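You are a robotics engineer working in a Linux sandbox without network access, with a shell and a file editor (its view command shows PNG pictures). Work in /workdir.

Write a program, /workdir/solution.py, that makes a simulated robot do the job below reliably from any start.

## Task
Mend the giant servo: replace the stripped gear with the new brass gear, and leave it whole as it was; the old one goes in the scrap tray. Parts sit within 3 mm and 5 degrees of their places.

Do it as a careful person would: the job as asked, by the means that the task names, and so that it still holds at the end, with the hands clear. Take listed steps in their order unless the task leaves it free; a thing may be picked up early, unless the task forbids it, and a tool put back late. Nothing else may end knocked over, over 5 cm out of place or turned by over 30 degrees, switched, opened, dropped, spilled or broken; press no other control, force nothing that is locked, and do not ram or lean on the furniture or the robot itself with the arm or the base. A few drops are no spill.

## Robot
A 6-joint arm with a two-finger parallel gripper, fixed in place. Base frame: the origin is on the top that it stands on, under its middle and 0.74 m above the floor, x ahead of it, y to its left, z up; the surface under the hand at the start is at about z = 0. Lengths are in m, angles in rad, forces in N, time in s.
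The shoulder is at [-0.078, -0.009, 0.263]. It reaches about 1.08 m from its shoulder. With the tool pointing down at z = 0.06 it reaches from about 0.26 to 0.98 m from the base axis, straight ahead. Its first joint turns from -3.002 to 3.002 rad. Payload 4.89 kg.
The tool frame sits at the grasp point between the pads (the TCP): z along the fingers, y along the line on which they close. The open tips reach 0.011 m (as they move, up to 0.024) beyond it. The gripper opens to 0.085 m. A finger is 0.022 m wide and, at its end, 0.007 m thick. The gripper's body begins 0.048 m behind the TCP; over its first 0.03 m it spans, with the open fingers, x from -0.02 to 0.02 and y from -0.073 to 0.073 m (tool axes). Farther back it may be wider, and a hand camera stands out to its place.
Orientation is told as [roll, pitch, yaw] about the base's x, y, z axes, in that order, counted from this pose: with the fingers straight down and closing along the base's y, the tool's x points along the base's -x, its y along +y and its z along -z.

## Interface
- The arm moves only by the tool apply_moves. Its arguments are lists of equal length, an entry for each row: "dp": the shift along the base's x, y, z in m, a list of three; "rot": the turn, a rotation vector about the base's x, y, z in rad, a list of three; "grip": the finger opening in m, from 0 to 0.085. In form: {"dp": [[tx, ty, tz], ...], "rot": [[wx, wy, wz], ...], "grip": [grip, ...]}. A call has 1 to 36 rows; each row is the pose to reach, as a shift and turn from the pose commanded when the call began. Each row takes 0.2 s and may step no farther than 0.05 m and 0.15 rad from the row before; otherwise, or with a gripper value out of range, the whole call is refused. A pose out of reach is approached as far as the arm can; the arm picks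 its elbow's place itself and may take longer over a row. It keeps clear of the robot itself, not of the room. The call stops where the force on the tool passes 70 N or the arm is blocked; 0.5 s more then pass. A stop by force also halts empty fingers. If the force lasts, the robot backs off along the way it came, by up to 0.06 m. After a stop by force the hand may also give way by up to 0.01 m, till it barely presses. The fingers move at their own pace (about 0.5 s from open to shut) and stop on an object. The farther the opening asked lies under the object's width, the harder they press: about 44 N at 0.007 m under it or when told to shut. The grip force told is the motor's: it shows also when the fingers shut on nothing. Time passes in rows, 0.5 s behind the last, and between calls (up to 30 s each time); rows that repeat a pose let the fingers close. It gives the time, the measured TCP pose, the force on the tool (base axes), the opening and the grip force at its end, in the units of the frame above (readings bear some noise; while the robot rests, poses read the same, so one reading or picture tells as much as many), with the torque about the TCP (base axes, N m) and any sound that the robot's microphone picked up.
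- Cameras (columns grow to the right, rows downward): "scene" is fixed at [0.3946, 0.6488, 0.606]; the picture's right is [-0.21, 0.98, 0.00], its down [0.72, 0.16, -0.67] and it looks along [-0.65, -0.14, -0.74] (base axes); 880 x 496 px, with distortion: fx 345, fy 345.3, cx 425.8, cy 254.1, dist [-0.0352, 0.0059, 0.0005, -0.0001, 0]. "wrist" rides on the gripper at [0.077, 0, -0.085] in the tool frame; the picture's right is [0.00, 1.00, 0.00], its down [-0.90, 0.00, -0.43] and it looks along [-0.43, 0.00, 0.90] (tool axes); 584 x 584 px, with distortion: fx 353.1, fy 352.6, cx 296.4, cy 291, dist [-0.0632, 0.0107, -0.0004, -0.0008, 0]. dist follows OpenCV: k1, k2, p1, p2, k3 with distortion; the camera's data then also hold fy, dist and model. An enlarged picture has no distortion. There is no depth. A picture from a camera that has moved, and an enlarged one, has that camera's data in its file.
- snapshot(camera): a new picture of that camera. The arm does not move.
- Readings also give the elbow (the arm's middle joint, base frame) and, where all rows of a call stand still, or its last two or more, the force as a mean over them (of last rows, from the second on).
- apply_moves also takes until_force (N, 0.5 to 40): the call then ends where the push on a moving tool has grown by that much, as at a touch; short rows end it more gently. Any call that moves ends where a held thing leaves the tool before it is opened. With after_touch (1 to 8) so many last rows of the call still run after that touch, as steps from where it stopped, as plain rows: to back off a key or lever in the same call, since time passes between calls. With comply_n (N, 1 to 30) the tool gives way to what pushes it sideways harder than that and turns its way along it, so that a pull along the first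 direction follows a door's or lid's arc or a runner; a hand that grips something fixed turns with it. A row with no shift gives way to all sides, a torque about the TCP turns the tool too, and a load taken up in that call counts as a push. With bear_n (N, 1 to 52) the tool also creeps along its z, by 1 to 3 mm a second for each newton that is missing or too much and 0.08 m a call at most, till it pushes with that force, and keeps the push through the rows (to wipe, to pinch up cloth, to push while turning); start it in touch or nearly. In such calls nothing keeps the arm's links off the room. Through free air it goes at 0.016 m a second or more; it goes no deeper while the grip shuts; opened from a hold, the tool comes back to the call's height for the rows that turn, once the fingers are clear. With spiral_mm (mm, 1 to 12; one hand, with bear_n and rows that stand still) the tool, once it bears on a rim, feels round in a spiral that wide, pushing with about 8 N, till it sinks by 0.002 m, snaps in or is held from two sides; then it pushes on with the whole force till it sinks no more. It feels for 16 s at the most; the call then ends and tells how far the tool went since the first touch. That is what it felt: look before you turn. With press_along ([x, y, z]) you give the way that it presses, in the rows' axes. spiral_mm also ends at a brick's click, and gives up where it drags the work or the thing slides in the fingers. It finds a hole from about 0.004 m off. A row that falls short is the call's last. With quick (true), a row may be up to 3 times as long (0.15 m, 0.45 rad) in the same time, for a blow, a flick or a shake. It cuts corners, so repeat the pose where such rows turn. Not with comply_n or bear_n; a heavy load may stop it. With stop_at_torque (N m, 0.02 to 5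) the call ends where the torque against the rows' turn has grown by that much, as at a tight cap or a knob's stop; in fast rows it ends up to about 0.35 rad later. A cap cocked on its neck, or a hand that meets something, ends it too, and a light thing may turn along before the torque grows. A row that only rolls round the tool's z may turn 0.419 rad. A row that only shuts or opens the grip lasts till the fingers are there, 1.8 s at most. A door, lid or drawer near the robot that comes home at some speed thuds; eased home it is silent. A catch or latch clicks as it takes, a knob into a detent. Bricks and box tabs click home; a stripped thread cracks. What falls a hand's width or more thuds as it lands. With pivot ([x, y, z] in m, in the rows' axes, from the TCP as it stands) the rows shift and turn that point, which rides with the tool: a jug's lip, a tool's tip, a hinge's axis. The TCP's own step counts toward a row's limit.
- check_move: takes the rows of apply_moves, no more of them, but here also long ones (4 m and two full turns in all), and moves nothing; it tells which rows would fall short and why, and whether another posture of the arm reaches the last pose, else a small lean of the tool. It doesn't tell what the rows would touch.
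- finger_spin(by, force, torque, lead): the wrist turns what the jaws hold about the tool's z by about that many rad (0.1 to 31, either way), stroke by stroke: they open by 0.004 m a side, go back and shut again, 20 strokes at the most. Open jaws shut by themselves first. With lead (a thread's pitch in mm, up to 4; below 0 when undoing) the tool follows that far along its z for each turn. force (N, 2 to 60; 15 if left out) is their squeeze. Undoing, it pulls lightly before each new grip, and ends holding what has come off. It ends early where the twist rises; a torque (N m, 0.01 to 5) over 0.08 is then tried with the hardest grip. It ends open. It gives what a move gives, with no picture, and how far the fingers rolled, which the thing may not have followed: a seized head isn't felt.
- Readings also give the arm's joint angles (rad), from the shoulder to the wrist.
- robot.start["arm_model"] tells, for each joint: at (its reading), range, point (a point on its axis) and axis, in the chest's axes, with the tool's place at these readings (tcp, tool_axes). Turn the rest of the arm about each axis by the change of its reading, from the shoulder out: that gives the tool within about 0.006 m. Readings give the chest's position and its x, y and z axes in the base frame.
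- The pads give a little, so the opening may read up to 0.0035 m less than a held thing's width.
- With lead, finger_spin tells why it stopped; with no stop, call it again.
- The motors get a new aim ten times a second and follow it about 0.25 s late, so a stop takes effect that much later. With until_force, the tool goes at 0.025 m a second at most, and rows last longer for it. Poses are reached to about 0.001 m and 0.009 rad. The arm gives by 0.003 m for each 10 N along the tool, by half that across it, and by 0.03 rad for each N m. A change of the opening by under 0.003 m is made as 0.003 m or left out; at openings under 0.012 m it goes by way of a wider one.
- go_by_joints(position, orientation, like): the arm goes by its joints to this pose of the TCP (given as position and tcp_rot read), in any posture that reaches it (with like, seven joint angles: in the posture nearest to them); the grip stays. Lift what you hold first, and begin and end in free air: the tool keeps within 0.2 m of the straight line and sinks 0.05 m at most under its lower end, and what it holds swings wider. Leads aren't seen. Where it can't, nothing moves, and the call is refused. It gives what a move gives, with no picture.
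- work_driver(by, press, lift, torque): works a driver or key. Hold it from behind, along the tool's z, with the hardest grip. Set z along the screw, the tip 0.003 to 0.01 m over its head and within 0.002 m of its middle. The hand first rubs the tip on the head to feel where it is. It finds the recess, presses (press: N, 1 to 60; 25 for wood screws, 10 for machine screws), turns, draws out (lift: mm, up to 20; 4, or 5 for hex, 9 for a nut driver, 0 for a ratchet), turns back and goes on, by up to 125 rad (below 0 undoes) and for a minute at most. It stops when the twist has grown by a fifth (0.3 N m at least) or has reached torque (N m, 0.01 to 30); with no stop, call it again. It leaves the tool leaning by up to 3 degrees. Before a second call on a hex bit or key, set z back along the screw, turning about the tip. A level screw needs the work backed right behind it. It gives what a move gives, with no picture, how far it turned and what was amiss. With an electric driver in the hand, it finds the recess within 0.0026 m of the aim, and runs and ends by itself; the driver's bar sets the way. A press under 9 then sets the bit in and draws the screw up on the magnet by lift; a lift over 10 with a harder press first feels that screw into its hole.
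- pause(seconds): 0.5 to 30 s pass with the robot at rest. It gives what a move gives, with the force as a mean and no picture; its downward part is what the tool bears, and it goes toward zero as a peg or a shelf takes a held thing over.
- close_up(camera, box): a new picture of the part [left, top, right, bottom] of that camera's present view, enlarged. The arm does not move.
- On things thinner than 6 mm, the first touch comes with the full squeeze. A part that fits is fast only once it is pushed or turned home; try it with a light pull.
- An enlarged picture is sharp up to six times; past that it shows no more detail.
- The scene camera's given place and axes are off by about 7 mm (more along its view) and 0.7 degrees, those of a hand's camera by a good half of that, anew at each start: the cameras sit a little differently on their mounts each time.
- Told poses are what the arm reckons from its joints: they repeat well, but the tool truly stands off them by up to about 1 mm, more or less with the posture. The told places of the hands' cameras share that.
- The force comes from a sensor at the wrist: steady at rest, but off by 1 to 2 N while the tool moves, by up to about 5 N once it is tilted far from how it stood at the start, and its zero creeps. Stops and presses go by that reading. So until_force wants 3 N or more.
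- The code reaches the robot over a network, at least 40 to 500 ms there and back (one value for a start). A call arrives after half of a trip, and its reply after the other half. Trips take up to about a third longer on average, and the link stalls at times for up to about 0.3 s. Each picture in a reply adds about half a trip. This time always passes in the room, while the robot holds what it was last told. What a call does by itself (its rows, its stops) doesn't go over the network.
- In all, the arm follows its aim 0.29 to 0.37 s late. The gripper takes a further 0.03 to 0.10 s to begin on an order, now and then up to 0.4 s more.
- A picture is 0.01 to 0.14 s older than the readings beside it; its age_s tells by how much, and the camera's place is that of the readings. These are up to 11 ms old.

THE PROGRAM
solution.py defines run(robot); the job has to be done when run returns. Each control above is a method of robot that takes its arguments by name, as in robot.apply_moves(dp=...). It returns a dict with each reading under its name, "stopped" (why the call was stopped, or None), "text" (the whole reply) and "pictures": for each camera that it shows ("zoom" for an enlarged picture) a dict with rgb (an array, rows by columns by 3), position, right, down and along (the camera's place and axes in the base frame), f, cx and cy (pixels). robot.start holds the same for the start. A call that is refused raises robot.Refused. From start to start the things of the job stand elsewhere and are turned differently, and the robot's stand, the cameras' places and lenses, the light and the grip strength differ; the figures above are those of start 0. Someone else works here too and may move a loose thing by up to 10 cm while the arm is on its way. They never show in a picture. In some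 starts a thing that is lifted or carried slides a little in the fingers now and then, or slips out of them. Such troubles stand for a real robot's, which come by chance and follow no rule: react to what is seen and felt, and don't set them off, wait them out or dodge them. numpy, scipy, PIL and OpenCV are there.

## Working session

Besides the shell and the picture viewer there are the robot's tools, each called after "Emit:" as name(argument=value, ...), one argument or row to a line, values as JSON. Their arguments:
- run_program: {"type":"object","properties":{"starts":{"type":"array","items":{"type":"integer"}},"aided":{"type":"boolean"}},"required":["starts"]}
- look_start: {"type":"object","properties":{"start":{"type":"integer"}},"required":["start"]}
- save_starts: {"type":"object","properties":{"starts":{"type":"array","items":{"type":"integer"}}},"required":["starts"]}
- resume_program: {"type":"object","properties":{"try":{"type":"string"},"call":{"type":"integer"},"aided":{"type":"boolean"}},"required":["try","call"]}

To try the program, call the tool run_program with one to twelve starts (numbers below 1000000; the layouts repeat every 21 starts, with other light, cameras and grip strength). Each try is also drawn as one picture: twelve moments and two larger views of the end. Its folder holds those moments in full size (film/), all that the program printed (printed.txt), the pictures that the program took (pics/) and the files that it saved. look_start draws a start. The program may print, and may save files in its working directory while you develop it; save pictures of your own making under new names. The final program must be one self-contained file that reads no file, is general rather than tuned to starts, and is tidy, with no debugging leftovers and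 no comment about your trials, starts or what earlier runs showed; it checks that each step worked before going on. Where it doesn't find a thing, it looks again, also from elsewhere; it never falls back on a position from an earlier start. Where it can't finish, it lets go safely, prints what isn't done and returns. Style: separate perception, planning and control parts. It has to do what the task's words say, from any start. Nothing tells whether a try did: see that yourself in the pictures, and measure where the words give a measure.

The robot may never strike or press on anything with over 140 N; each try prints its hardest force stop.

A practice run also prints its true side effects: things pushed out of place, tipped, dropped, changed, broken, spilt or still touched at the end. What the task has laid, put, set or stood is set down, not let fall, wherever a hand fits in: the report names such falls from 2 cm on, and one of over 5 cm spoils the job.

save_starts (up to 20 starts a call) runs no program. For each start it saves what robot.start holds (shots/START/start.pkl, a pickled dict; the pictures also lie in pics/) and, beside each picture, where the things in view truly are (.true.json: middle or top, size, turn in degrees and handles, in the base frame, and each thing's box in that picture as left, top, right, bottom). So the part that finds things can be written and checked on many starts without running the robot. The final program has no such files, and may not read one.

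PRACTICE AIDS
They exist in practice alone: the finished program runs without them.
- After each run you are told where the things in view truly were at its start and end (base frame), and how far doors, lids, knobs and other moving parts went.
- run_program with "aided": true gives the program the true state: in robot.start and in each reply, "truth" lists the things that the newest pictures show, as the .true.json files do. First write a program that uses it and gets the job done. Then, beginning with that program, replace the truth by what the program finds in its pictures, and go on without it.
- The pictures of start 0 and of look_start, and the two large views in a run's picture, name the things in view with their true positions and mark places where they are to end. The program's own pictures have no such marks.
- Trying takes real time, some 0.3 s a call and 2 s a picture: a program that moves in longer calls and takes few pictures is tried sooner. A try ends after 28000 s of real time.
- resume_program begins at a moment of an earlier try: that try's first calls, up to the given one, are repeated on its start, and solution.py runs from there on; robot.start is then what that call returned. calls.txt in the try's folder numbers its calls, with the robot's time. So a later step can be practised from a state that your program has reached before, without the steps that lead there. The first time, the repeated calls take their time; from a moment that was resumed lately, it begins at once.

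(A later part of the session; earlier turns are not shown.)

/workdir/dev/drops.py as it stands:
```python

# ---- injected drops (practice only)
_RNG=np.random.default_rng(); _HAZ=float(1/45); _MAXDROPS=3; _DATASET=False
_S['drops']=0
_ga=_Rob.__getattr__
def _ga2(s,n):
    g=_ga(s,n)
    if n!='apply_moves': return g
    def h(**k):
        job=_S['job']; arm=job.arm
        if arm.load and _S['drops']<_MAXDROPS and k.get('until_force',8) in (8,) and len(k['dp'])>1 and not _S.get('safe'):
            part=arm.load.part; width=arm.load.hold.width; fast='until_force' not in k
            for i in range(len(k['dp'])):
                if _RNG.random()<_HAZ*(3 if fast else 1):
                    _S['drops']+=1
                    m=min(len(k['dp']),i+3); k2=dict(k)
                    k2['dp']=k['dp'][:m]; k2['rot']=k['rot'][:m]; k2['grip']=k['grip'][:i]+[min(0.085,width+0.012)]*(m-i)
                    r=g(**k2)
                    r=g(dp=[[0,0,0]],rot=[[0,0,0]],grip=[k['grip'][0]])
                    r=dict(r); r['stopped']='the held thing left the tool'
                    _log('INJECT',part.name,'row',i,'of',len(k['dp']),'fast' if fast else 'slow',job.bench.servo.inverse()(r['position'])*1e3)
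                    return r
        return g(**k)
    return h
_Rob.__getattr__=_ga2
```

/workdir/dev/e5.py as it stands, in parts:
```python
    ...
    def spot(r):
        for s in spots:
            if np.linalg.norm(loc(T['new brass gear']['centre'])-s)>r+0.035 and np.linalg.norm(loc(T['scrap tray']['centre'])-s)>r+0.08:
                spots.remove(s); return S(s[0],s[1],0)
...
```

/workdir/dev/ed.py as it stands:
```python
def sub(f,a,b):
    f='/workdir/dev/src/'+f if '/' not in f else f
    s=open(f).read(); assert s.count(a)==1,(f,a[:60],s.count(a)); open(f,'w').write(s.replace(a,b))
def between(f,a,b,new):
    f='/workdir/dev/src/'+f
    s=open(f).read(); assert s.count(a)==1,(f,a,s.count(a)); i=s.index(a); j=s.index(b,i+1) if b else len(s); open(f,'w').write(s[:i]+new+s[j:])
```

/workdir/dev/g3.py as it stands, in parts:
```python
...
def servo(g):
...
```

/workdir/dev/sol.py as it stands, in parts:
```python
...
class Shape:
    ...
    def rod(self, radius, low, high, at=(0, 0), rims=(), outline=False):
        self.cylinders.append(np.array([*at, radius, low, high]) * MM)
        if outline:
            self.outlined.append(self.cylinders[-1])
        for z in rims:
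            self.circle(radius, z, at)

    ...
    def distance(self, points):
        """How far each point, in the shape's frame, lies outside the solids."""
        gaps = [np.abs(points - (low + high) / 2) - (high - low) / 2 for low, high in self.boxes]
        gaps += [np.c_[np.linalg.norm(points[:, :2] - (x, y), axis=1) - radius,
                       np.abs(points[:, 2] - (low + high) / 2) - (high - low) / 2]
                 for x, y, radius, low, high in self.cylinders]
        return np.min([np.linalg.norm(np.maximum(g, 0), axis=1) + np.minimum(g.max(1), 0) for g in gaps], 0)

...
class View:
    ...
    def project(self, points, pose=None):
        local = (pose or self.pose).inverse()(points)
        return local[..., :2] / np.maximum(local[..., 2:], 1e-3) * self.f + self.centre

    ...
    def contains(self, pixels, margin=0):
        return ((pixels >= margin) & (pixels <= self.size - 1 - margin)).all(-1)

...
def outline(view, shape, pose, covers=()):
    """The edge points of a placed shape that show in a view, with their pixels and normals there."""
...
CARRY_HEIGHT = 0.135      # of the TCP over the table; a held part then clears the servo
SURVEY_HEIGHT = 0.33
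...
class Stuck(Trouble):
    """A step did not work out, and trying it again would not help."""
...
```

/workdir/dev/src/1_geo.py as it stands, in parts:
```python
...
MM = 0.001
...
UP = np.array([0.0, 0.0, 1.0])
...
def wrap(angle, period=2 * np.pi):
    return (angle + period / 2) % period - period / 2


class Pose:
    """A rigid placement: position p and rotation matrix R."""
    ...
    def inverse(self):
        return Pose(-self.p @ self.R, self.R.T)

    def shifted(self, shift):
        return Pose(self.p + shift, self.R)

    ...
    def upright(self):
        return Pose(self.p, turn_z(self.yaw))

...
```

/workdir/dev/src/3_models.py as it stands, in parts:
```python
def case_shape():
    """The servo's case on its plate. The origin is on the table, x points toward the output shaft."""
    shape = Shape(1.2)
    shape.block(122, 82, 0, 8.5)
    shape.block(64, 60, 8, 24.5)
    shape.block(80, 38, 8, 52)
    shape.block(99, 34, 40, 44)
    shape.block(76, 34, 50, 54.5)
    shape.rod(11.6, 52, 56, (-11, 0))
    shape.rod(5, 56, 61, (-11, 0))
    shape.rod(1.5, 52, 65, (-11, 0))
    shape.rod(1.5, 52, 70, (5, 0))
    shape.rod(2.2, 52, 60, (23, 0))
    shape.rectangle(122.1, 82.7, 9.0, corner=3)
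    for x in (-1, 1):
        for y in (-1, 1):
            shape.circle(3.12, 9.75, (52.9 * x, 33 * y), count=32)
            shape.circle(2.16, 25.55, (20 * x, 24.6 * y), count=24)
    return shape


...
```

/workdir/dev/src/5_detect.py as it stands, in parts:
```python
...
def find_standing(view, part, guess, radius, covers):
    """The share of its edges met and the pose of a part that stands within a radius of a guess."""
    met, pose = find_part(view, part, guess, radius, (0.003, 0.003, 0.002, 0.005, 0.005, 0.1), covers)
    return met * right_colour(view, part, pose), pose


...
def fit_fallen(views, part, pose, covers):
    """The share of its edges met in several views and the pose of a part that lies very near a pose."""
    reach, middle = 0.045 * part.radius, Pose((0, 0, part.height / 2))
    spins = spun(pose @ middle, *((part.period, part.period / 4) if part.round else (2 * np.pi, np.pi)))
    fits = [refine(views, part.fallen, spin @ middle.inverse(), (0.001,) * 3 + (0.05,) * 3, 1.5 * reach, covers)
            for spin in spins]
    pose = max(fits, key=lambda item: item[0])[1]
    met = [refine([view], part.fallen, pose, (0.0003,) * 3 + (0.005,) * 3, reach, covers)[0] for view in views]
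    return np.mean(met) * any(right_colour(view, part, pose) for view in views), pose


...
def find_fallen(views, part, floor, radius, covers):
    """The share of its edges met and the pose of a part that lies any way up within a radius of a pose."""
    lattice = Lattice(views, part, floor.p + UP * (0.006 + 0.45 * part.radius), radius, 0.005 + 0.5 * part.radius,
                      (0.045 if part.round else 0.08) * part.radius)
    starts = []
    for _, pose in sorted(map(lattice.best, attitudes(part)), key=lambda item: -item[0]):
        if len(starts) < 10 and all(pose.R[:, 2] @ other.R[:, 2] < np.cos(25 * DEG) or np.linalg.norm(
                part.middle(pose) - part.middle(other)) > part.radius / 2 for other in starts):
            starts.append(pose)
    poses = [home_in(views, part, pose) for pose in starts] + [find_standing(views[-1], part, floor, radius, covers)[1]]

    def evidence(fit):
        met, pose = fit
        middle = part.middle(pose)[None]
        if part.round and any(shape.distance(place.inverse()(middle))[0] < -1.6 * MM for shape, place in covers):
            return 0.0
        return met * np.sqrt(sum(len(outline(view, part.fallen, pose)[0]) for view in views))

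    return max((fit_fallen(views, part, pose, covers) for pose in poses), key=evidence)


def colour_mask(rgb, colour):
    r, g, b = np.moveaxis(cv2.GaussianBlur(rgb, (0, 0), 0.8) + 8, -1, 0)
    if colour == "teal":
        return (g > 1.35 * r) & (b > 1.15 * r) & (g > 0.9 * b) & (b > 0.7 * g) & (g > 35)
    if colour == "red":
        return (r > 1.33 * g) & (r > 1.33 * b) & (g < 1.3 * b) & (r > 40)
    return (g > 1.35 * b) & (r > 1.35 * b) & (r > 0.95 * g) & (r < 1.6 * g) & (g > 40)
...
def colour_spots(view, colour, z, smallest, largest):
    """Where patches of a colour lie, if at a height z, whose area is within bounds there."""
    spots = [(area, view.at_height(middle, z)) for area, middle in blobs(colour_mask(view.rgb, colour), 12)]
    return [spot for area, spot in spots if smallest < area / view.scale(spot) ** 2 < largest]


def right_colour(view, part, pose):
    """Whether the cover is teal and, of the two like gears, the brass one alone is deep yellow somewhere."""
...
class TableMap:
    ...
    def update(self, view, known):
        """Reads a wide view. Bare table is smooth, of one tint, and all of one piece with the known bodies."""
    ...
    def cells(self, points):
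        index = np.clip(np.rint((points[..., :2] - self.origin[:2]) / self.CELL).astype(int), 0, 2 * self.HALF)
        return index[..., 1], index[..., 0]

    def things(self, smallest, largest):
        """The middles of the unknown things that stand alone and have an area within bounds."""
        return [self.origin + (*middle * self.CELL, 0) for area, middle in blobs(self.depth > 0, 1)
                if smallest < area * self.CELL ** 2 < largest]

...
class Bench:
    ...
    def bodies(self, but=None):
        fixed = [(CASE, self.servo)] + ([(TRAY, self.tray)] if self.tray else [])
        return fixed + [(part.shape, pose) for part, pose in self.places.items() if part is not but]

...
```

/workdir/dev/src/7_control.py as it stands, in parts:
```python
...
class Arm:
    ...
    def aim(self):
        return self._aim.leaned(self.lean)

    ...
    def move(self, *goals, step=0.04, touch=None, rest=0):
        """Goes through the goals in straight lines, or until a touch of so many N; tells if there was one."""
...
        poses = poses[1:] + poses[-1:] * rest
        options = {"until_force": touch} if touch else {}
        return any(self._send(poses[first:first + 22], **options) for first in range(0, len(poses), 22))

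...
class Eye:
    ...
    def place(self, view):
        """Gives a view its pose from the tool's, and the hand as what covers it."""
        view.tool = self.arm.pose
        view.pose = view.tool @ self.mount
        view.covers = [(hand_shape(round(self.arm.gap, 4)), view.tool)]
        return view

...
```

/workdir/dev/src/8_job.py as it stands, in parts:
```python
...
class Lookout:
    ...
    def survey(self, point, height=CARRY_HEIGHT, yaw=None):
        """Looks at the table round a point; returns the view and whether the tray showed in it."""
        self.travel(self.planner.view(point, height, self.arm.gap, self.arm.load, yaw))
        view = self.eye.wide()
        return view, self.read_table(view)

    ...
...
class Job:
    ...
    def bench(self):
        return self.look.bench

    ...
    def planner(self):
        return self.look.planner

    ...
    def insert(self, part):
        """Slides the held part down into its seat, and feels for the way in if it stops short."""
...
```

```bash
        poses = self._way(goals, step, 0.13)
        poses = poses[1:] + poses[-1:] * rest
        options = {"until_force": touch} if touch else {}
        return any(self._send(poses[first:first + 22], **options) for first in range(0, len(poses), 22))

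    def lower(self, goal, touch, beyond=0.003, up=UP):
        """Sinks gently to a little under a goal; tells how far over it there was a touch, or None."""
        touched = (self.aim.p - goal.p) @ up > 0.012 and self.move(goal.shifted(0.006 * up), step=0.005, touch=touch + 2)
        touched = touched or self.move(goal.shifted(-beyond * up), step=0.002, touch=touch)
        return (self.pose.p - goal.p) @ up if touched else None

''')
sub('7_control.py','view.covers.append((self.arm.load[0].shape, view.tool @ self.arm.load[1]))','view.covers.append((self.arm.load.part.shape, view.tool @ self.arm.load.held))')
sub('6_plan.py','def way(self, start, goal, step, swing=0.13):','def way(self, start, goal, step, swing):')

# ---------------- job
sub('8_job.py','''        self.last_seen = {}
''','''        self.last_seen, self.fallen = {}, set()
''')
between('8_job.py','    def servo_hints','    def calibrate','''    def fly(self, goal):
        """Goes to a goal high over everything, before anything is known of the table."""
        start = self.arm.aim
        for share in (0.0, 0.1, 0.2, 0.3, 0.5):
            over = Pose((*(start.p + share * (goal.p - start.p))[:2], max(start.p[2], OVER_EVERYTHING)), start.R)
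            if self.arm.can_go(over, goal):
                self.arm.move(over, goal, rest=1)
                return True
        return False

    def servo_hints(self):
        """Rough poses of what may be the servo: from the fixed camera first, then from looking round."""
        def ranked(view):
            found = [find_servo(view, spot) for spot in colour_spots(view, "teal", 0.04, 0.0005, 0.01)[:10]]
            return [pose for met, pose in sorted(found, key=lambda item: -item[0])[:2] if met > 0.3]

        post = self.arm.aim
        yield from ranked(View(self.robot.start["pictures"]["scene"]))
        for angle in np.array([0, 60, 120, 180, -120, -60]) * DEG:
            tool = Pose((*post.p[:2], OVER_EVERYTHING), tool_axes(tool_yaw(post) + angle, -0.45))
            if self.arm.kinematics.reaches(tool) and self.fly(tool):
                yield from ranked(self.eye.wide())

    def find_servo(self):
        """Finds the servo, calibrates the hand camera on it and maps the table round it."""
        self.arm.set_grip(WIDEST)
        for hint in self.servo_hints():
            point = hint.p * (1, 1, 0)
            tools = [self.arm.kinematics.view(point, SURVEY_HEIGHT, hint.yaw + offset)
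                     for offset in (0, np.pi, np.pi / 2, -np.pi / 2)]
            if not any(tool and self.fly(tool) for tool in tools):
                continue
            wide = self.eye.wide()
            spots = colour_spots(wide, "teal", 0.04, 0.001, 0.008)
            for spot in sorted(spots, key=lambda spot: np.linalg.norm(spot - point))[:5]:
                met, servo = find_servo(self.eye.close(spot, 0.16), spot)
                if met > 0.6 and self.calibrate(servo, wide):
                    return
        raise Trouble("the servo is not to be seen")

''')
sub('8_job.py','self.planner.clearance(tool, self.arm.gap) > 0.01:','self.planner.clearance(tool, self.arm.gap) > 0.01 and self.arm.can_go(tool):')
sub('8_job.py','        if met < 0.6:\n            return False','        if met < 0.55:\n            return False')
sub('8_job.py','Planner(self.arm.kinematics, self.bench, heading)','Planner(self.arm.kinematics, self.arm.can_go, self.bench, heading)')
between('8_job.py','    def sight(self','    def locate_tray','''    def sight(self, part, guess, radius):
        """Looks closely for a part within a radius of a guess, and notes its place if it is there."""
        view, covers = self.eye.close(part.middle(guess), 1.3 * part.radius + radius), self.bench.bodies(but=part)
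        met, pose = (find_standing if guess.stands else find_lying)(view, part, guess, radius, covers)
        seen = met > (SURE if guess.stands else 0.7 * part.sure)
        if seen:
            self.bench.places[part] = pose
        return seen

    def examine(self, part, floor, radius):
        """Looks from three sides for a part that lies any way up near a pose, and notes its place if it is there."""
        views, height = [], 0.16 + floor.p[2] - self.bench.table
        try:
            for offset in (-1.3, 0, 1.3):
                self.travel(self.planner.view(floor.p, height, self.arm.gap, yaw=self.planner.heading + offset))
                views.append(self.eye.close(part.middle(floor), 1.3 * part.radius + radius))
        except NoWay:
            return False
        met, pose = find_fallen(views, part, floor, radius, self.bench.bodies(but=part))
        if met > part.sure:
            self.bench.places[part] = pose.upright() if pose.stands else pose
            self.fallen.discard(part)
        return met > part.sure

    def lose(self, part, pose):
        """Notes that a part was last at a pose and may lie any way up now."""
        self.bench.places.pop(part, None)
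        self.last_seen[part] = pose
        self.fallen.add(part)

    def search_spots(self, part, view, last):
        """(pose, radius) of the places where a missing part may be, the likeliest first."""
        around, area = np.array([*last.p[:2], self.bench.table]), np.pi * part.radius ** 2
        likely = self.bench.map.things(0.25 * area, 5 * area)
        if part.colour:
            likely += colour_spots(view, part.colour, self.bench.table + part.height / 2, 0.1 * area, 2 * area)
        steps = np.arange(-2, 3) * 0.08
        tiles = [around + (x, y, 0) for x in steps for y in steps]
        tiles = [tile for tile in tiles if self.bench.map.room[self.bench.map.cells(tile)] < 0.05]

        def on_table(spots):
            spots = [np.array([*spot[:2], self.bench.table]) for spot in spots]
            return [(Pose(spot, last.R), 0.045) for spot in sorted(spots, key=lambda spot: np.linalg.norm(spot - around))
                    if np.linalg.norm(spot - around) < 0.3 and view.contains(view.project(spot), 10)]

        seat, on_servo = self.bench.seats[part], []
        if part in self.last_seen and np.linalg.norm((seat.p - around)[:2]) < 0.1:
            on_servo = [(seat, 0.008), (Pose((*self.bench.servo.p[:2], seat.p[2]), seat.R), 0.045)]
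        likely = on_table(likely)
        near = sum(np.linalg.norm(pose.p - around) < 0.12 for pose, _ in likely)
        return likely[:near] + on_servo + likely[near:] + on_table(tiles)

    def search(self, part):
        """Looks for a part that is not where it was: first for it upright, unless it fell, then any way up."""
        if part in self.bench.places:
            self.last_seen[part] = self.bench.places.pop(part)
        last = self.last_seen.get(part, self.bench.servo).upright()
        for look in (self.examine,) if part in self.fallen else (self.sight, self.examine):
            looked = []
            for offset in (0, 1.3, -1.3):
                view, _ = self.survey(last.p, SURVEY_HEIGHT, self.planner.heading + offset)
                for guess, radius in self.search_spots(part, view, last):
                    if all(np.linalg.norm(guess.p - spot) > 0.025 or radius > near for spot, near in looked):
                        looked.append((guess.p, radius))
                        if look(part, guess, radius):
                            self.bench.map.update(view, self.bench.bodies())
                            return
                if look == self.sight:
                    looked.clear()
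        raise Stuck(f"the {part.name} is not to be seen")

    def hover(self, part, grip):
        """The tool's pose over a grip, with the fingertips clear of the part."""
        place = self.bench.places[part]
        top = max(place(part.shape.surface)[:, 2].max() + 0.016, self.bench.table + 0.036)
        tips = grip(hand_shape(part.hold.width).surface)[:, 2].min()
        return grip.shifted(way_out(grip) * (top - tips))

    def locate(self, part):
        """Measures a part from just over it, with the fingers open; returns the tool's pose and the hold for it."""
        for _ in range(4):
            if part not in self.bench.places:
                self.search(part)
            if not self.bench.seated(part):
                view, _ = self.survey(part.middle(self.bench.places[part]), CARRY_HEIGHT + 0.05 * self.bench.on_servo(part))
                if not self.sight(part, self.bench.places[part], 0.02):
                    self.search(part)
                    continue
                self.bench.map.update(view, self.bench.bodies())
            expected = self.bench.places[part]
            grip, hold = self.planner.choose_grip(part)
            self.arm.opening = hold.opening
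            self.travel(self.hover(part, grip))
            if not self.sight(part, expected, 0.008):
                self.search(part)
                continue
            place = self.bench.places[part]
            shift = hold.centre(place) - hold.centre(expected)
            turned = 0.0 if part.round else wrap(Pose(R=place.R @ expected.R.T).yaw, 2 * np.pi if place.stands else np.pi)
            if np.linalg.norm(shift) < 0.004 and abs(turned) < 5 * DEG:
                return grip.shifted(shift).leaned(turn_z(turned)), hold
        raise Trouble(f"the {part.name} does not stay where it was seen")

''')
between('8_job.py','    def measure_load','class Job','''    def measure_load(self):
        """Measures how a part that is held in the usual way sits in the fingers."""
        load = self.arm.load
        if not load.rescued:
            view = self.eye.close(load.part.middle(self.arm.pose @ load.held), 1.3 * load.part.radius + 0.009)
            met, held = find_held(view, load)
            if met > 0.8 * SURE:
                load.held = held


''')
between('8_job.py','    def pick(self','    def seen_in_tray','''    def pick(self, part):
        grip, hold = self.look.locate(part)
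        self.note_turn(part)
        up = way_out(grip)
        self.arm.move(grip.shifted(up * ((self.arm.aim.p - grip.p) @ up)), step=0.004, rest=1)
        early = self.arm.lower(grip, touch=4, beyond=0.0, up=up)
        if early is not None:
            if early > 0.002:
                raise Trouble(f"the fingers met something over the {part.name}")
            self.arm.move(self.arm.aim.raised(0.0007), rest=1)
        self.arm.set_grip(hold.width - 0.012)
        if abs(self.arm.gap - hold.width) > 0.0025:
            self.arm.set_grip(hold.opening)
            raise Trouble(f"the fingers missed the {part.name}")
        on_servo = self.bench.on_servo(part)
        held = self.arm.pose.inverse() @ self.bench.places.pop(part)
        self.arm.load = Load(part, hold, held.shifted((0, -hold.centre(held)[1], 0)))
        start = self.arm.aim
        if (self.arm.move(start.raised(0.008), step=0.002, touch=30)
                or on_servo and self.arm.move(start.raised(part.engages + 0.005), step=0.005, touch=20)):
            self.let_go()
            raise Trouble(f"the {part.name} does not come free")

    def fetch(self, part, usable):
        """Gets a part into the fingers, setting it down and taking it anew until it sits in them usably."""
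        for _ in range(6):
            if not self.arm.load:
                self.pick(part)
            if usable(self.arm.load):
                return
            self.set_aside()
        raise Trouble(f"the {part.name} cannot be stood upright")

    def let_go(self):
        load = self.arm.load
        self.bench.places[load.part] = self.arm.pose @ load.held
        self.arm.release(load.hold.opening)

    def confirm(self, part, place):
        """Backs the open hand away from a part just let go at a place, and sees how it came to rest."""
        self.arm.move(self.look.hover(part, self.arm.aim), step=0.01, rest=2)
        if not (place.stands and self.look.sight(part, place.upright(), 0.008)):
            self.look.lose(part, place)
            self.look.search(part)

    def set_down(self, tool):
        self.arm.move(Pose((*tool.p[:2], self.arm.aim.p[2]), tool.R), step=0.004, rest=1)
        height = self.arm.lower(tool, touch=3, beyond=0.005)
        if height is None or height > 0.005:
            raise Trouble(f"the {self.arm.load.part.name} did not touch down where it should")
        self.let_go()

    def set_aside(self):
        """Lays the held part on a free spot of the table, as nearly upright as it can."""
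        load = self.arm.load
        ahead = turn_z(self.planner.heading) @ (load.part.radius + 0.02, 0, 0)
        for _ in range(4):
            spot, tool = self.planner.choose_spot(load)
            self.look.survey(spot + ahead)
            if self.planner.fits(load, spot, tool):
                break
        else:
            raise Trouble(f"no spot stays free for the {load.part.name}")
        self.look.travel(tool.raised(0.035))
        if not load.rescued:
            self.look.measure_load()
            tool = self.planner.laying(load, spot, tool_axes(tool_yaw(tool), self.planner.level_pitch(load)))
        self.set_down(tool)
        self.confirm(load.part, self.bench.places[load.part])

    def remove(self, part):
        if not self.arm.load:
            if part not in self.bench.places:
                self.look.search(part)
            if not self.bench.on_servo(part):
                return
            self.pick(part)
        self.set_aside()

    def scrap(self):
        self.fetch(OLD_GEAR, lambda load: not load.rescued)
        for _ in range(4):
            before = self.bench.tray
            self.look.locate_tray()
            if before and np.linalg.norm(before.p - self.bench.tray.p) < 0.01:
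                break
        self.look.measure_load()
        tool = self.planner.into_tray(self.arm.load)
        self.look.travel(tool.raised(0.03))
        self.set_down(tool)
        if not self.seen_in_tray():
            raise Trouble("the stripped gear is not in the tray")

''')
between('8_job.py','    def install(self','    def insert(self','''    def install(self, part):
        if not self.arm.load and part not in self.bench.places:
            self.look.search(part)
        if self.bench.seated(part) and not part.push:
            return
        self.fetch(part, self.planner.into_seat)
        self.insert(part)
        self.let_go()
        self.confirm(part, self.bench.seats[part])
        if not self.bench.seated(part):
            raise Trouble(f"the {part.name} does not sit in its place")

    def seat_pose(self):
        tool = self.planner.into_seat(self.arm.load)
        if tool is None:
            raise Trouble(f"the {self.arm.load.part.name} sits askew in the fingers")
        return tool

    def height_over_seat(self):
        load = self.arm.load
        return (self.arm.pose @ load.held).p[2] - self.bench.seats[load.part].p[2]

''')
between('8_job.py','    def back_off','    def persist','''    def back_off(self, trouble):
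        """Takes the hand up after a trouble, and notes where a dropped part went."""
        try:
            if isinstance(trouble, Dropped):
                self.look.lose(trouble.part, trouble.pose)
                self.arm.set_grip(trouble.part.hold.opening)
                self.arm.wait(1.5)
            if self.planner:
                self.arm.move(self.planner.carrying(self.arm.aim), step=0.005, touch=30)
        except Dropped as dropped:
            self.back_off(dropped)

''')
sub('8_job.py','''        self.steps = [
''','''        self.steps = [
            ("find the servo", self.look.find_servo),
''')
sub('8_job.py','''            self.look.find_servo()
            while left''','''            while left''')
sub('6_plan.py','''class Stuck(Trouble):''','''class NoWay(Trouble):
    """No pose of the tool is both free and in reach."""


class Stuck(Trouble):''')
sub('6_plan.py','raise Trouble("no free pose to look from")','raise NoWay("there is no free pose to look from")')
s=open('src/6_plan.py').read().replace('raise Trouble(f"there is no','raise NoWay(f"there is no').replace('raise Trouble("there is no','raise NoWay("there is no'); open('src/6_plan.py','w').write(s)
sub('6_plan.py','''class Kinematics:''','''def way_out(tool):
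    """The steepest way up along which open fingers stay to both sides of what is between them."""
    return unit(UP - tool.R[:, 1] * tool.R[2, 1])


class Kinematics:''')

# ---------------- harness
H='/workdir/dev/harness.py'
s=open(H).read()
s=s.replace('job.arm.load[0].name','job.arm.load.part.name').replace("_wrap('find_resting',_a)","""_wrap('find_standing',_a)
_wrap('find_lying',_a)
def _a(r,dt,views,part,floor,radius,covers):
    _log('fallen',_N[0],part.name,'met %.2f'%r[0],'at',_S['job'].bench.servo.inverse()(floor.p)*1e3,'r',radius,_err(part,r[1]),'%.1fs'%dt)
    for i,v in enumerate(views): _save('fal%d'%i,v,[(part.fallen,r[1])],part=part.name,guess=(floor.p,floor.R),radius=radius,bodies=[(p.name,q.p,q.R) for p,q in _S['job'].bench.places.items()])
_wrap('find_fallen',_a)""")
s=s.replace("def _a(r,dt,view,part,held):\n","def _a(r,dt,view,load):\n    part,held=load.part,load.held\n")
s=s.replace("lambda s,r:(round(wrap(r[0]-s.heading)/DEG),round(r[1]/DEG)))","lambda s,r:(round(wrap(tool_yaw(r[0])-s.heading)/DEG),round(-np.arcsin(r[0].R[2,0])/DEG*-1),r[1].width))")
s=s.replace("round(wrap(tool_yaw(r[1])-s.heading)/DEG)))","round(wrap(tool_yaw(r[1])-s.heading)/DEG),'pitch',round(np.arcsin(r[1].R[2,0])/DEG),'tilt',round((r[1]@_S['job'].arm.load.held).tilt/DEG)))")
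s=s.replace("s.arm.load[1]","s.arm.load.held").replace("s.arm.load[0]","s.arm.load.part")
s=s.replace("            if n in('snapshot','close_up'):","            if n=='check_move' and 'short' in r['text']: _log('CHECK',r['text'][:150])\n            if n in('snapshot','close_up'):")
s=s.replace("def _a(r,dt,view,part,guess,radius,covers):\n","def _a(r,dt,view,part,guess,radius,covers):\n    if sys._getframe(2).f_code.co_name=='find_fallen': return\n").replace("import pickle as _pk,","import sys, pickle as _pk,")
open(H,'w').write(s)
D='/workdir/dev/drops.py'
s=open(D).read().replace('part=arm.load[0];','part=arm.load.part; width=arm.load.hold.width;').replace('[part.width+0.012]','[min(0.085,width+0.012)]').replace('_DATASET=True','_DATASET=False').replace('_MAXDROPS=6','_MAXDROPS=3')
s=s[:s.index('class _Done')]
open(D,'w').write(s)
E
./build.sh harness.py; python3 -c "
import sys; sys.path.insert(0,'.')
import sol"; python3 -m pyflakes sol.py 2>&1 | head; awk 'length>120' sol.py
```

```text
python3.13: No module named pyflakes
        touched = (self.aim.p - goal.p) @ up > 0.012 and self.move(goal.shifted(0.006 * up), step=0.005, touch=touch + 2)
            return [(Pose(spot, last.R), 0.045) for spot in sorted(spots, key=lambda spot: np.linalg.norm(spot - around))
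                view, _ = self.survey(part.middle(self.bench.places[part]), CARRY_HEIGHT + 0.05 * self.bench.on_servo(part))
            turned = 0.0 if part.round else wrap(Pose(R=place.R @ expected.R.T).yaw, 2 * np.pi if place.stands else np.pi)
```

```bash
cd /workdir/dev; python3 - <<'E'
import sys; sys.path.insert(0,'/workdir/dev')
from ed import *
sub('3_models.py','shape.rod(2.2, 52, 60, (23, 0))','shape.rod(1.7, 52, 60, (23, 0))')
sub('5_detect.py','return met * right_colour(view, part, pose), pose','return met * (right_colour(view, part, pose) and not buried(part, pose, covers)), pose')
sub('5_detect.py','''    return np.mean(met) * any(right_colour(view, part, pose) for view in views), pose
''','''    possible = any(right_colour(view, part, pose) for view in views) and not buried(part, pose, covers)
    return np.mean(met) * possible, pose
''')
sub('5_detect.py','''
    def evidence(fit):
        met, pose = fit
        middle = part.middle(pose)[None]
        if part.round and any(shape.distance(place.inverse()(middle))[0] < -1.6 * MM for shape, place in covers):
            return 0.0
        return met * np.sqrt(sum(len(outline(view, part.fallen, pose)[0]) for view in views))

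    return max((fit_fallen(views, part, pose, covers) for pose in poses), key=evidence)
''','''    return max((fit_fallen(views, part, pose, covers) for pose in poses),
               key=lambda fit: fit[0] * np.sqrt(sum(len(outline(view, part.fallen, fit[1])[0]) for view in views)))


def buried(part, pose, bodies):
    """Whether a round part's axis would run through another body; then that body was taken for it."""
    axis = pose(np.outer(np.linspace(0.003, part.height - 0.002, 8), UP))
    return part.round and any(shape.distance(place.inverse()(axis)).min() < -1.8 * MM for shape, place in bodies)
''')
sub('7_control.py','''        touched = (self.aim.p - goal.p) @ up > 0.012 and self.move(goal.shifted(0.006 * up), step=0.005, touch=touch + 2)
''','''        far = (self.aim.p - goal.p) @ up > 0.012
        touched = far and self.move(goal.shifted(0.006 * up), step=0.005, touch=touch + 2)
''')
between('8_job.py','    def search_spots','    def hover','''    def search_spots(self, part, view, last):
        """(pose, radius) of the places where a missing part may be, the likeliest first."""
        around, area = np.array([*last.p[:2], self.bench.table]), np.pi * part.radius ** 2
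        likely = self.bench.map.things(0.25 * area, 5 * area)
        if part.colour:
            likely += colour_spots(view, part.colour, self.bench.table + part.height / 2, 0.1 * area, 2 * area)
        steps = np.arange(-2, 3) * 0.08
        tiles = [around + (x, y, 0) for x in steps for y in steps]
        tiles = [tile for tile in tiles if self.bench.map.room[self.bench.map.cells(tile)] < 0.05]

        def on_table(spots, least, most):
            spots = sorted((np.linalg.norm((spot - around)[:2]), *spot[:2]) for spot in spots)
            poses = [Pose((x, y, self.bench.table), last.R) for away, x, y in spots if least <= away < most]
            return [(pose, 0.045) for pose in poses if view.contains(view.project(pose.p), 10)]

        seat, on_servo = self.bench.seats[part], []
        if part in self.last_seen and np.linalg.norm((seat.p - around)[:2]) < 0.1:
            on_servo = [(seat, 0.008), (Pose((*self.bench.servo.p[:2], seat.p[2]), seat.R), 0.045)]
        return on_table(likely, 0, 0.12) + on_servo + on_table(likely, 0.12, 0.3) + on_table(tiles, 0, 0.3)

    def search(self, part):
        """Looks for a part that is not where it was: first for it upright, unless it fell, then any way up."""
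        if part in self.bench.places:
            self.last_seen[part] = self.bench.places.pop(part)
        last = self.last_seen.get(part, self.bench.servo).upright()
        rounds = [(look, offset) for look in (self.sight, self.examine) for offset in (0, 1.3, -1.3)]
        for look, offset in rounds[3 * (part in self.fallen):]:
            view, looked = self.survey(last.p, SURVEY_HEIGHT, self.planner.heading + offset)[0], []
            for guess, radius in self.search_spots(part, view, last):
                if all(np.linalg.norm(guess.p - spot) > 0.55 * near for spot, near in looked):
                    looked.append((guess.p, radius))
                    if look(part, guess, radius):
                        self.bench.map.update(view, self.bench.bodies())
                        return
        raise Stuck(f"the {part.name} is not to be seen")

''')
sub('8_job.py','''                view, _ = self.survey(part.middle(self.bench.places[part]), CARRY_HEIGHT + 0.05 * self.bench.on_servo(part))
''','''                view, _ = self.survey(self.bench.places[part].p, CARRY_HEIGHT + 0.05 * self.bench.on_servo(part))
''')
sub('8_job.py','''            turned = 0.0 if part.round else wrap(Pose(R=place.R @ expected.R.T).yaw, 2 * np.pi if place.stands else np.pi)
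''','''            turned = 0.0 if part.round else Pose(R=place.R @ expected.R.T).yaw
            turned = turned if place.stands else wrap(turned, np.pi)
''')
E
sed -i "s/res=.*find_fallen.*/res=[(*find_fallen(views,part,Pose(cen),0.045,covers),0)]/" f2.py; ./build.sh harness.py drops.py
export OMP_NUM_THREADS=1; python3 f2.py a output horn cover > /tmp/a.txt 2>&1 & python3 f2.py b brass strip > /tmp/b.txt 2>&1; wait; cat /tmp/a.txt /tmp/b.txt | cut -c5-
```

```text
start100 output gear 48 5 err [ 0.5 -1.2  0.7] [(0.52, 0, 48)] 14.0s
start103 gear cover 11 5 err [0.  0.  1.3] [(0.9, 0, 12)] 12.2s
start105 output gear 50 5 err [0.  1.  0.7] [(0.52, 0, 51)] 14.8s
start106 output gear 126 5 err [0.3 1.4 0.7] [(0.41, 0, 126)] 14.2s
start110 output gear 126 5 err [ 0.8  0.3 -0.1] [(0.45, 0, 122)] 14.5s
start0 gear cover 180 4 err [-0.2  1.4 -5.4] [(0.47, 0, 178)] 11.9s
start1 horn disc 0 4 err [ 0.1 -0.5 -0.8] [(0.93, 0, 1)] 8.7s
start1 gear cover 0 4 err [0.5 0.1 0.3] [(0.87, 0, 0)] 12.2s
start1 output gear 50 4 err [ 0.6 -0.1  0.3] [(0.54, 0, 50)] 13.0s
start10 horn disc 0 4 err [-0.2 -0.5  1.2] [(0.85, 0, 1)] 8.8s
start10 gear cover 180 4 err [0.3 0.2 1.3] [(0.6, 0, 179)] 11.0s
start10 output gear 50 4 err [0.5 0.2 1.7] [(0.42, 0, 51)] 13.5s
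start2 gear cover 180 4 err [-0.2 -0.8  0.3] [(0.59, 0, 180)] 11.6s
start3 horn disc 0 4 err [ 0.9  0.6 -0.6] [(0.89, 0, 1)] 8.6s
start3 gear cover 0 4 err [ 0.7 -0.1  0.2] [(0.89, 0, 0)] 11.9s
start4 horn disc 180 4 err [-1.2 -0.9 -0.8] [(0.86, 0, 180)] 8.8s
start4 gear cover 180 4 err [-0.9 -1.3 -0.5] [(0.63, 0, 180)] 11.5s
start4 output gear 50 4 err [-0.5 -0.6  0.1] [(0.55, 0, 51)] 11.6s
start5 gear cover 180 4 err [-0.   0.6 -0.8] [(0.58, 0, 180)] 11.4s
start5 output gear 75 4 err [-0.2 -0.1 -1. ] [(0.59, 0, 75)] 13.3s
start7 gear cover 180 4 err [ 0.8 -0.6  0.6] [(0.65, 0, 180)] 11.8s
start7 output gear 126 4 err [-0.2 -0.6  1.3] [(0.42, 0, 126)] 13.1s
start8 horn disc 180 4 err [-0.  -0.7 -0.7] [(0.85, 0, 179)] 8.6s
start8 gear cover 165 4 err [-0.1 -0.7  0. ] [(0.58, 0, 166)] 11.2s
start8 output gear 126 4 err [ 0.8 -0.1  0.2] [(0.41, 0, 128)] 12.6s
start9 horn disc 180 4 err [ 0.5  0.2 -1.9] [(0.85, 0, 180)] 8.3s
start9 gear cover 180 4 err [ 1.3 -0.1 -1.9] [(0.61, 0, 180)] 10.4s
start0 stripped gear 126 4 err [-1.   0.5 -0.6] [(0.55, 0, 126)] 10.5s
start0 brass gear 125 4 err [-0.7 -0.4 -0.7] [(0.59, 0, 125)] 11.5s
start1 stripped gear 128 4 err [-0.7 -2.5 -1.3] [(0.2, 0, 156)] 12.7s
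start10 brass gear 128 4 err [ 0.3 -0.3  1.5] [(0.42, 0, 127)] 12.6s
start2 stripped gear 0 4 err [-0.1 -0.1  1.1] [(0.49, 0, 0)] 12.3s
start2 brass gear 0 4 err [ 0.7 -0.3  0.7] [(0.46, 0, 1)] 11.0s
start3 stripped gear 0 4 err [0.8 0.5 0.1] [(0.41, 0, 0)] 12.1s
start3 brass gear 0 4 err [ 0.5 -0.4  0.4] [(0.57, 0, 0)] 11.4s
start4 stripped gear 125 4 err [-1.1 -0.3 -0.2] [(0.48, 0, 125)] 11.6s
start4 brass gear 127 4 err [-1. -1. -1.] [(0.59, 0, 127)] 13.2s
start5 stripped gear 0 4 err [ 0.1  0.3 -0.7] [(0.49, 0, 0)] 11.5s
start5 brass gear 0 4 err [-0.4  0.3  0.1] [(0.48, 0, 1)] 11.5s
start7 stripped gear 90 4 err [ 0.5 -0.3  0.5] [(0.45, 0, 90)] 11.7s
start7 brass gear 125 4 err [-0.  -0.6  0.2] [(0.6, 0, 125)] 11.9s
start8 stripped gear 0 4 err [ 0.2 -0.4  0.3] [(0.4, 0, 1)] 11.3s
start8 brass gear 0 3 err [ 0.5 -0.3  0.5] [(0.5, 0, 2)] 10.9s
start9 stripped gear 0 4 err [ 1.   0.1 -0.6] [(0.48, 0, 0)] 11.5s
start9 brass gear 126 4 err [ 1.1  0.6 -1.8] [(0.52, 0, 126)] 12.0s
```

```bash
cd /workdir; ls; ls dev dev/src; wc -l dev/src/*; cat dev/build.sh
```

```text
dev
pics
runs
shots
solution.py
start0
dev:
build.sh
cal.pkl
cal2.pkl
drops.py
e1.py
e2.py
e3.py
e4.py
e5.py
ed.py
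f1.py
f2.py
f3.py
f4.py
g1.py
g2.py
g3.py
g4.py
g5.py
g6.py
g7.py
harness.py
lg.sh
lib0.py
mont.py
probe.py
sm.sh
sm2.sh
sol.py
src
src_v1
t1.py
t10.py
t11.py
t12.py
t2.py
t3.py
t4.py
t5.py
t6.py
t7.py
t8.py
t9.py
toss.py
util.py
vis.py

dev/src:
1_geo.py
2_shape.py
3_models.py
4_view.py
5_detect.py
6_plan.py
7_control.py
8_job.py
   87 dev/src/1_geo.py
  122 dev/src/2_shape.py
  204 dev/src/3_models.py
  156 dev/src/4_view.py
  334 dev/src/5_detect.py
  305 dev/src/6_plan.py
  152 dev/src/7_control.py
  459 dev/src/8_job.py
 1819 total
#!/bin/bash
# build.sh [harness]
cd /workdir/dev
python3 - "$@" <<'PY'
import glob,sys
s='\n\n'.join(open(f).read() for f in sorted(glob.glob('src/*.py')))
open('sol.py','w').write(s)
if len(sys.argv)>1:
    if sys.argv[1]!='clean': s+='\n\n'+''.join(open(f).read() for f in sys.argv[1:])
    open('../solution.py','w').write(s)
PY
```

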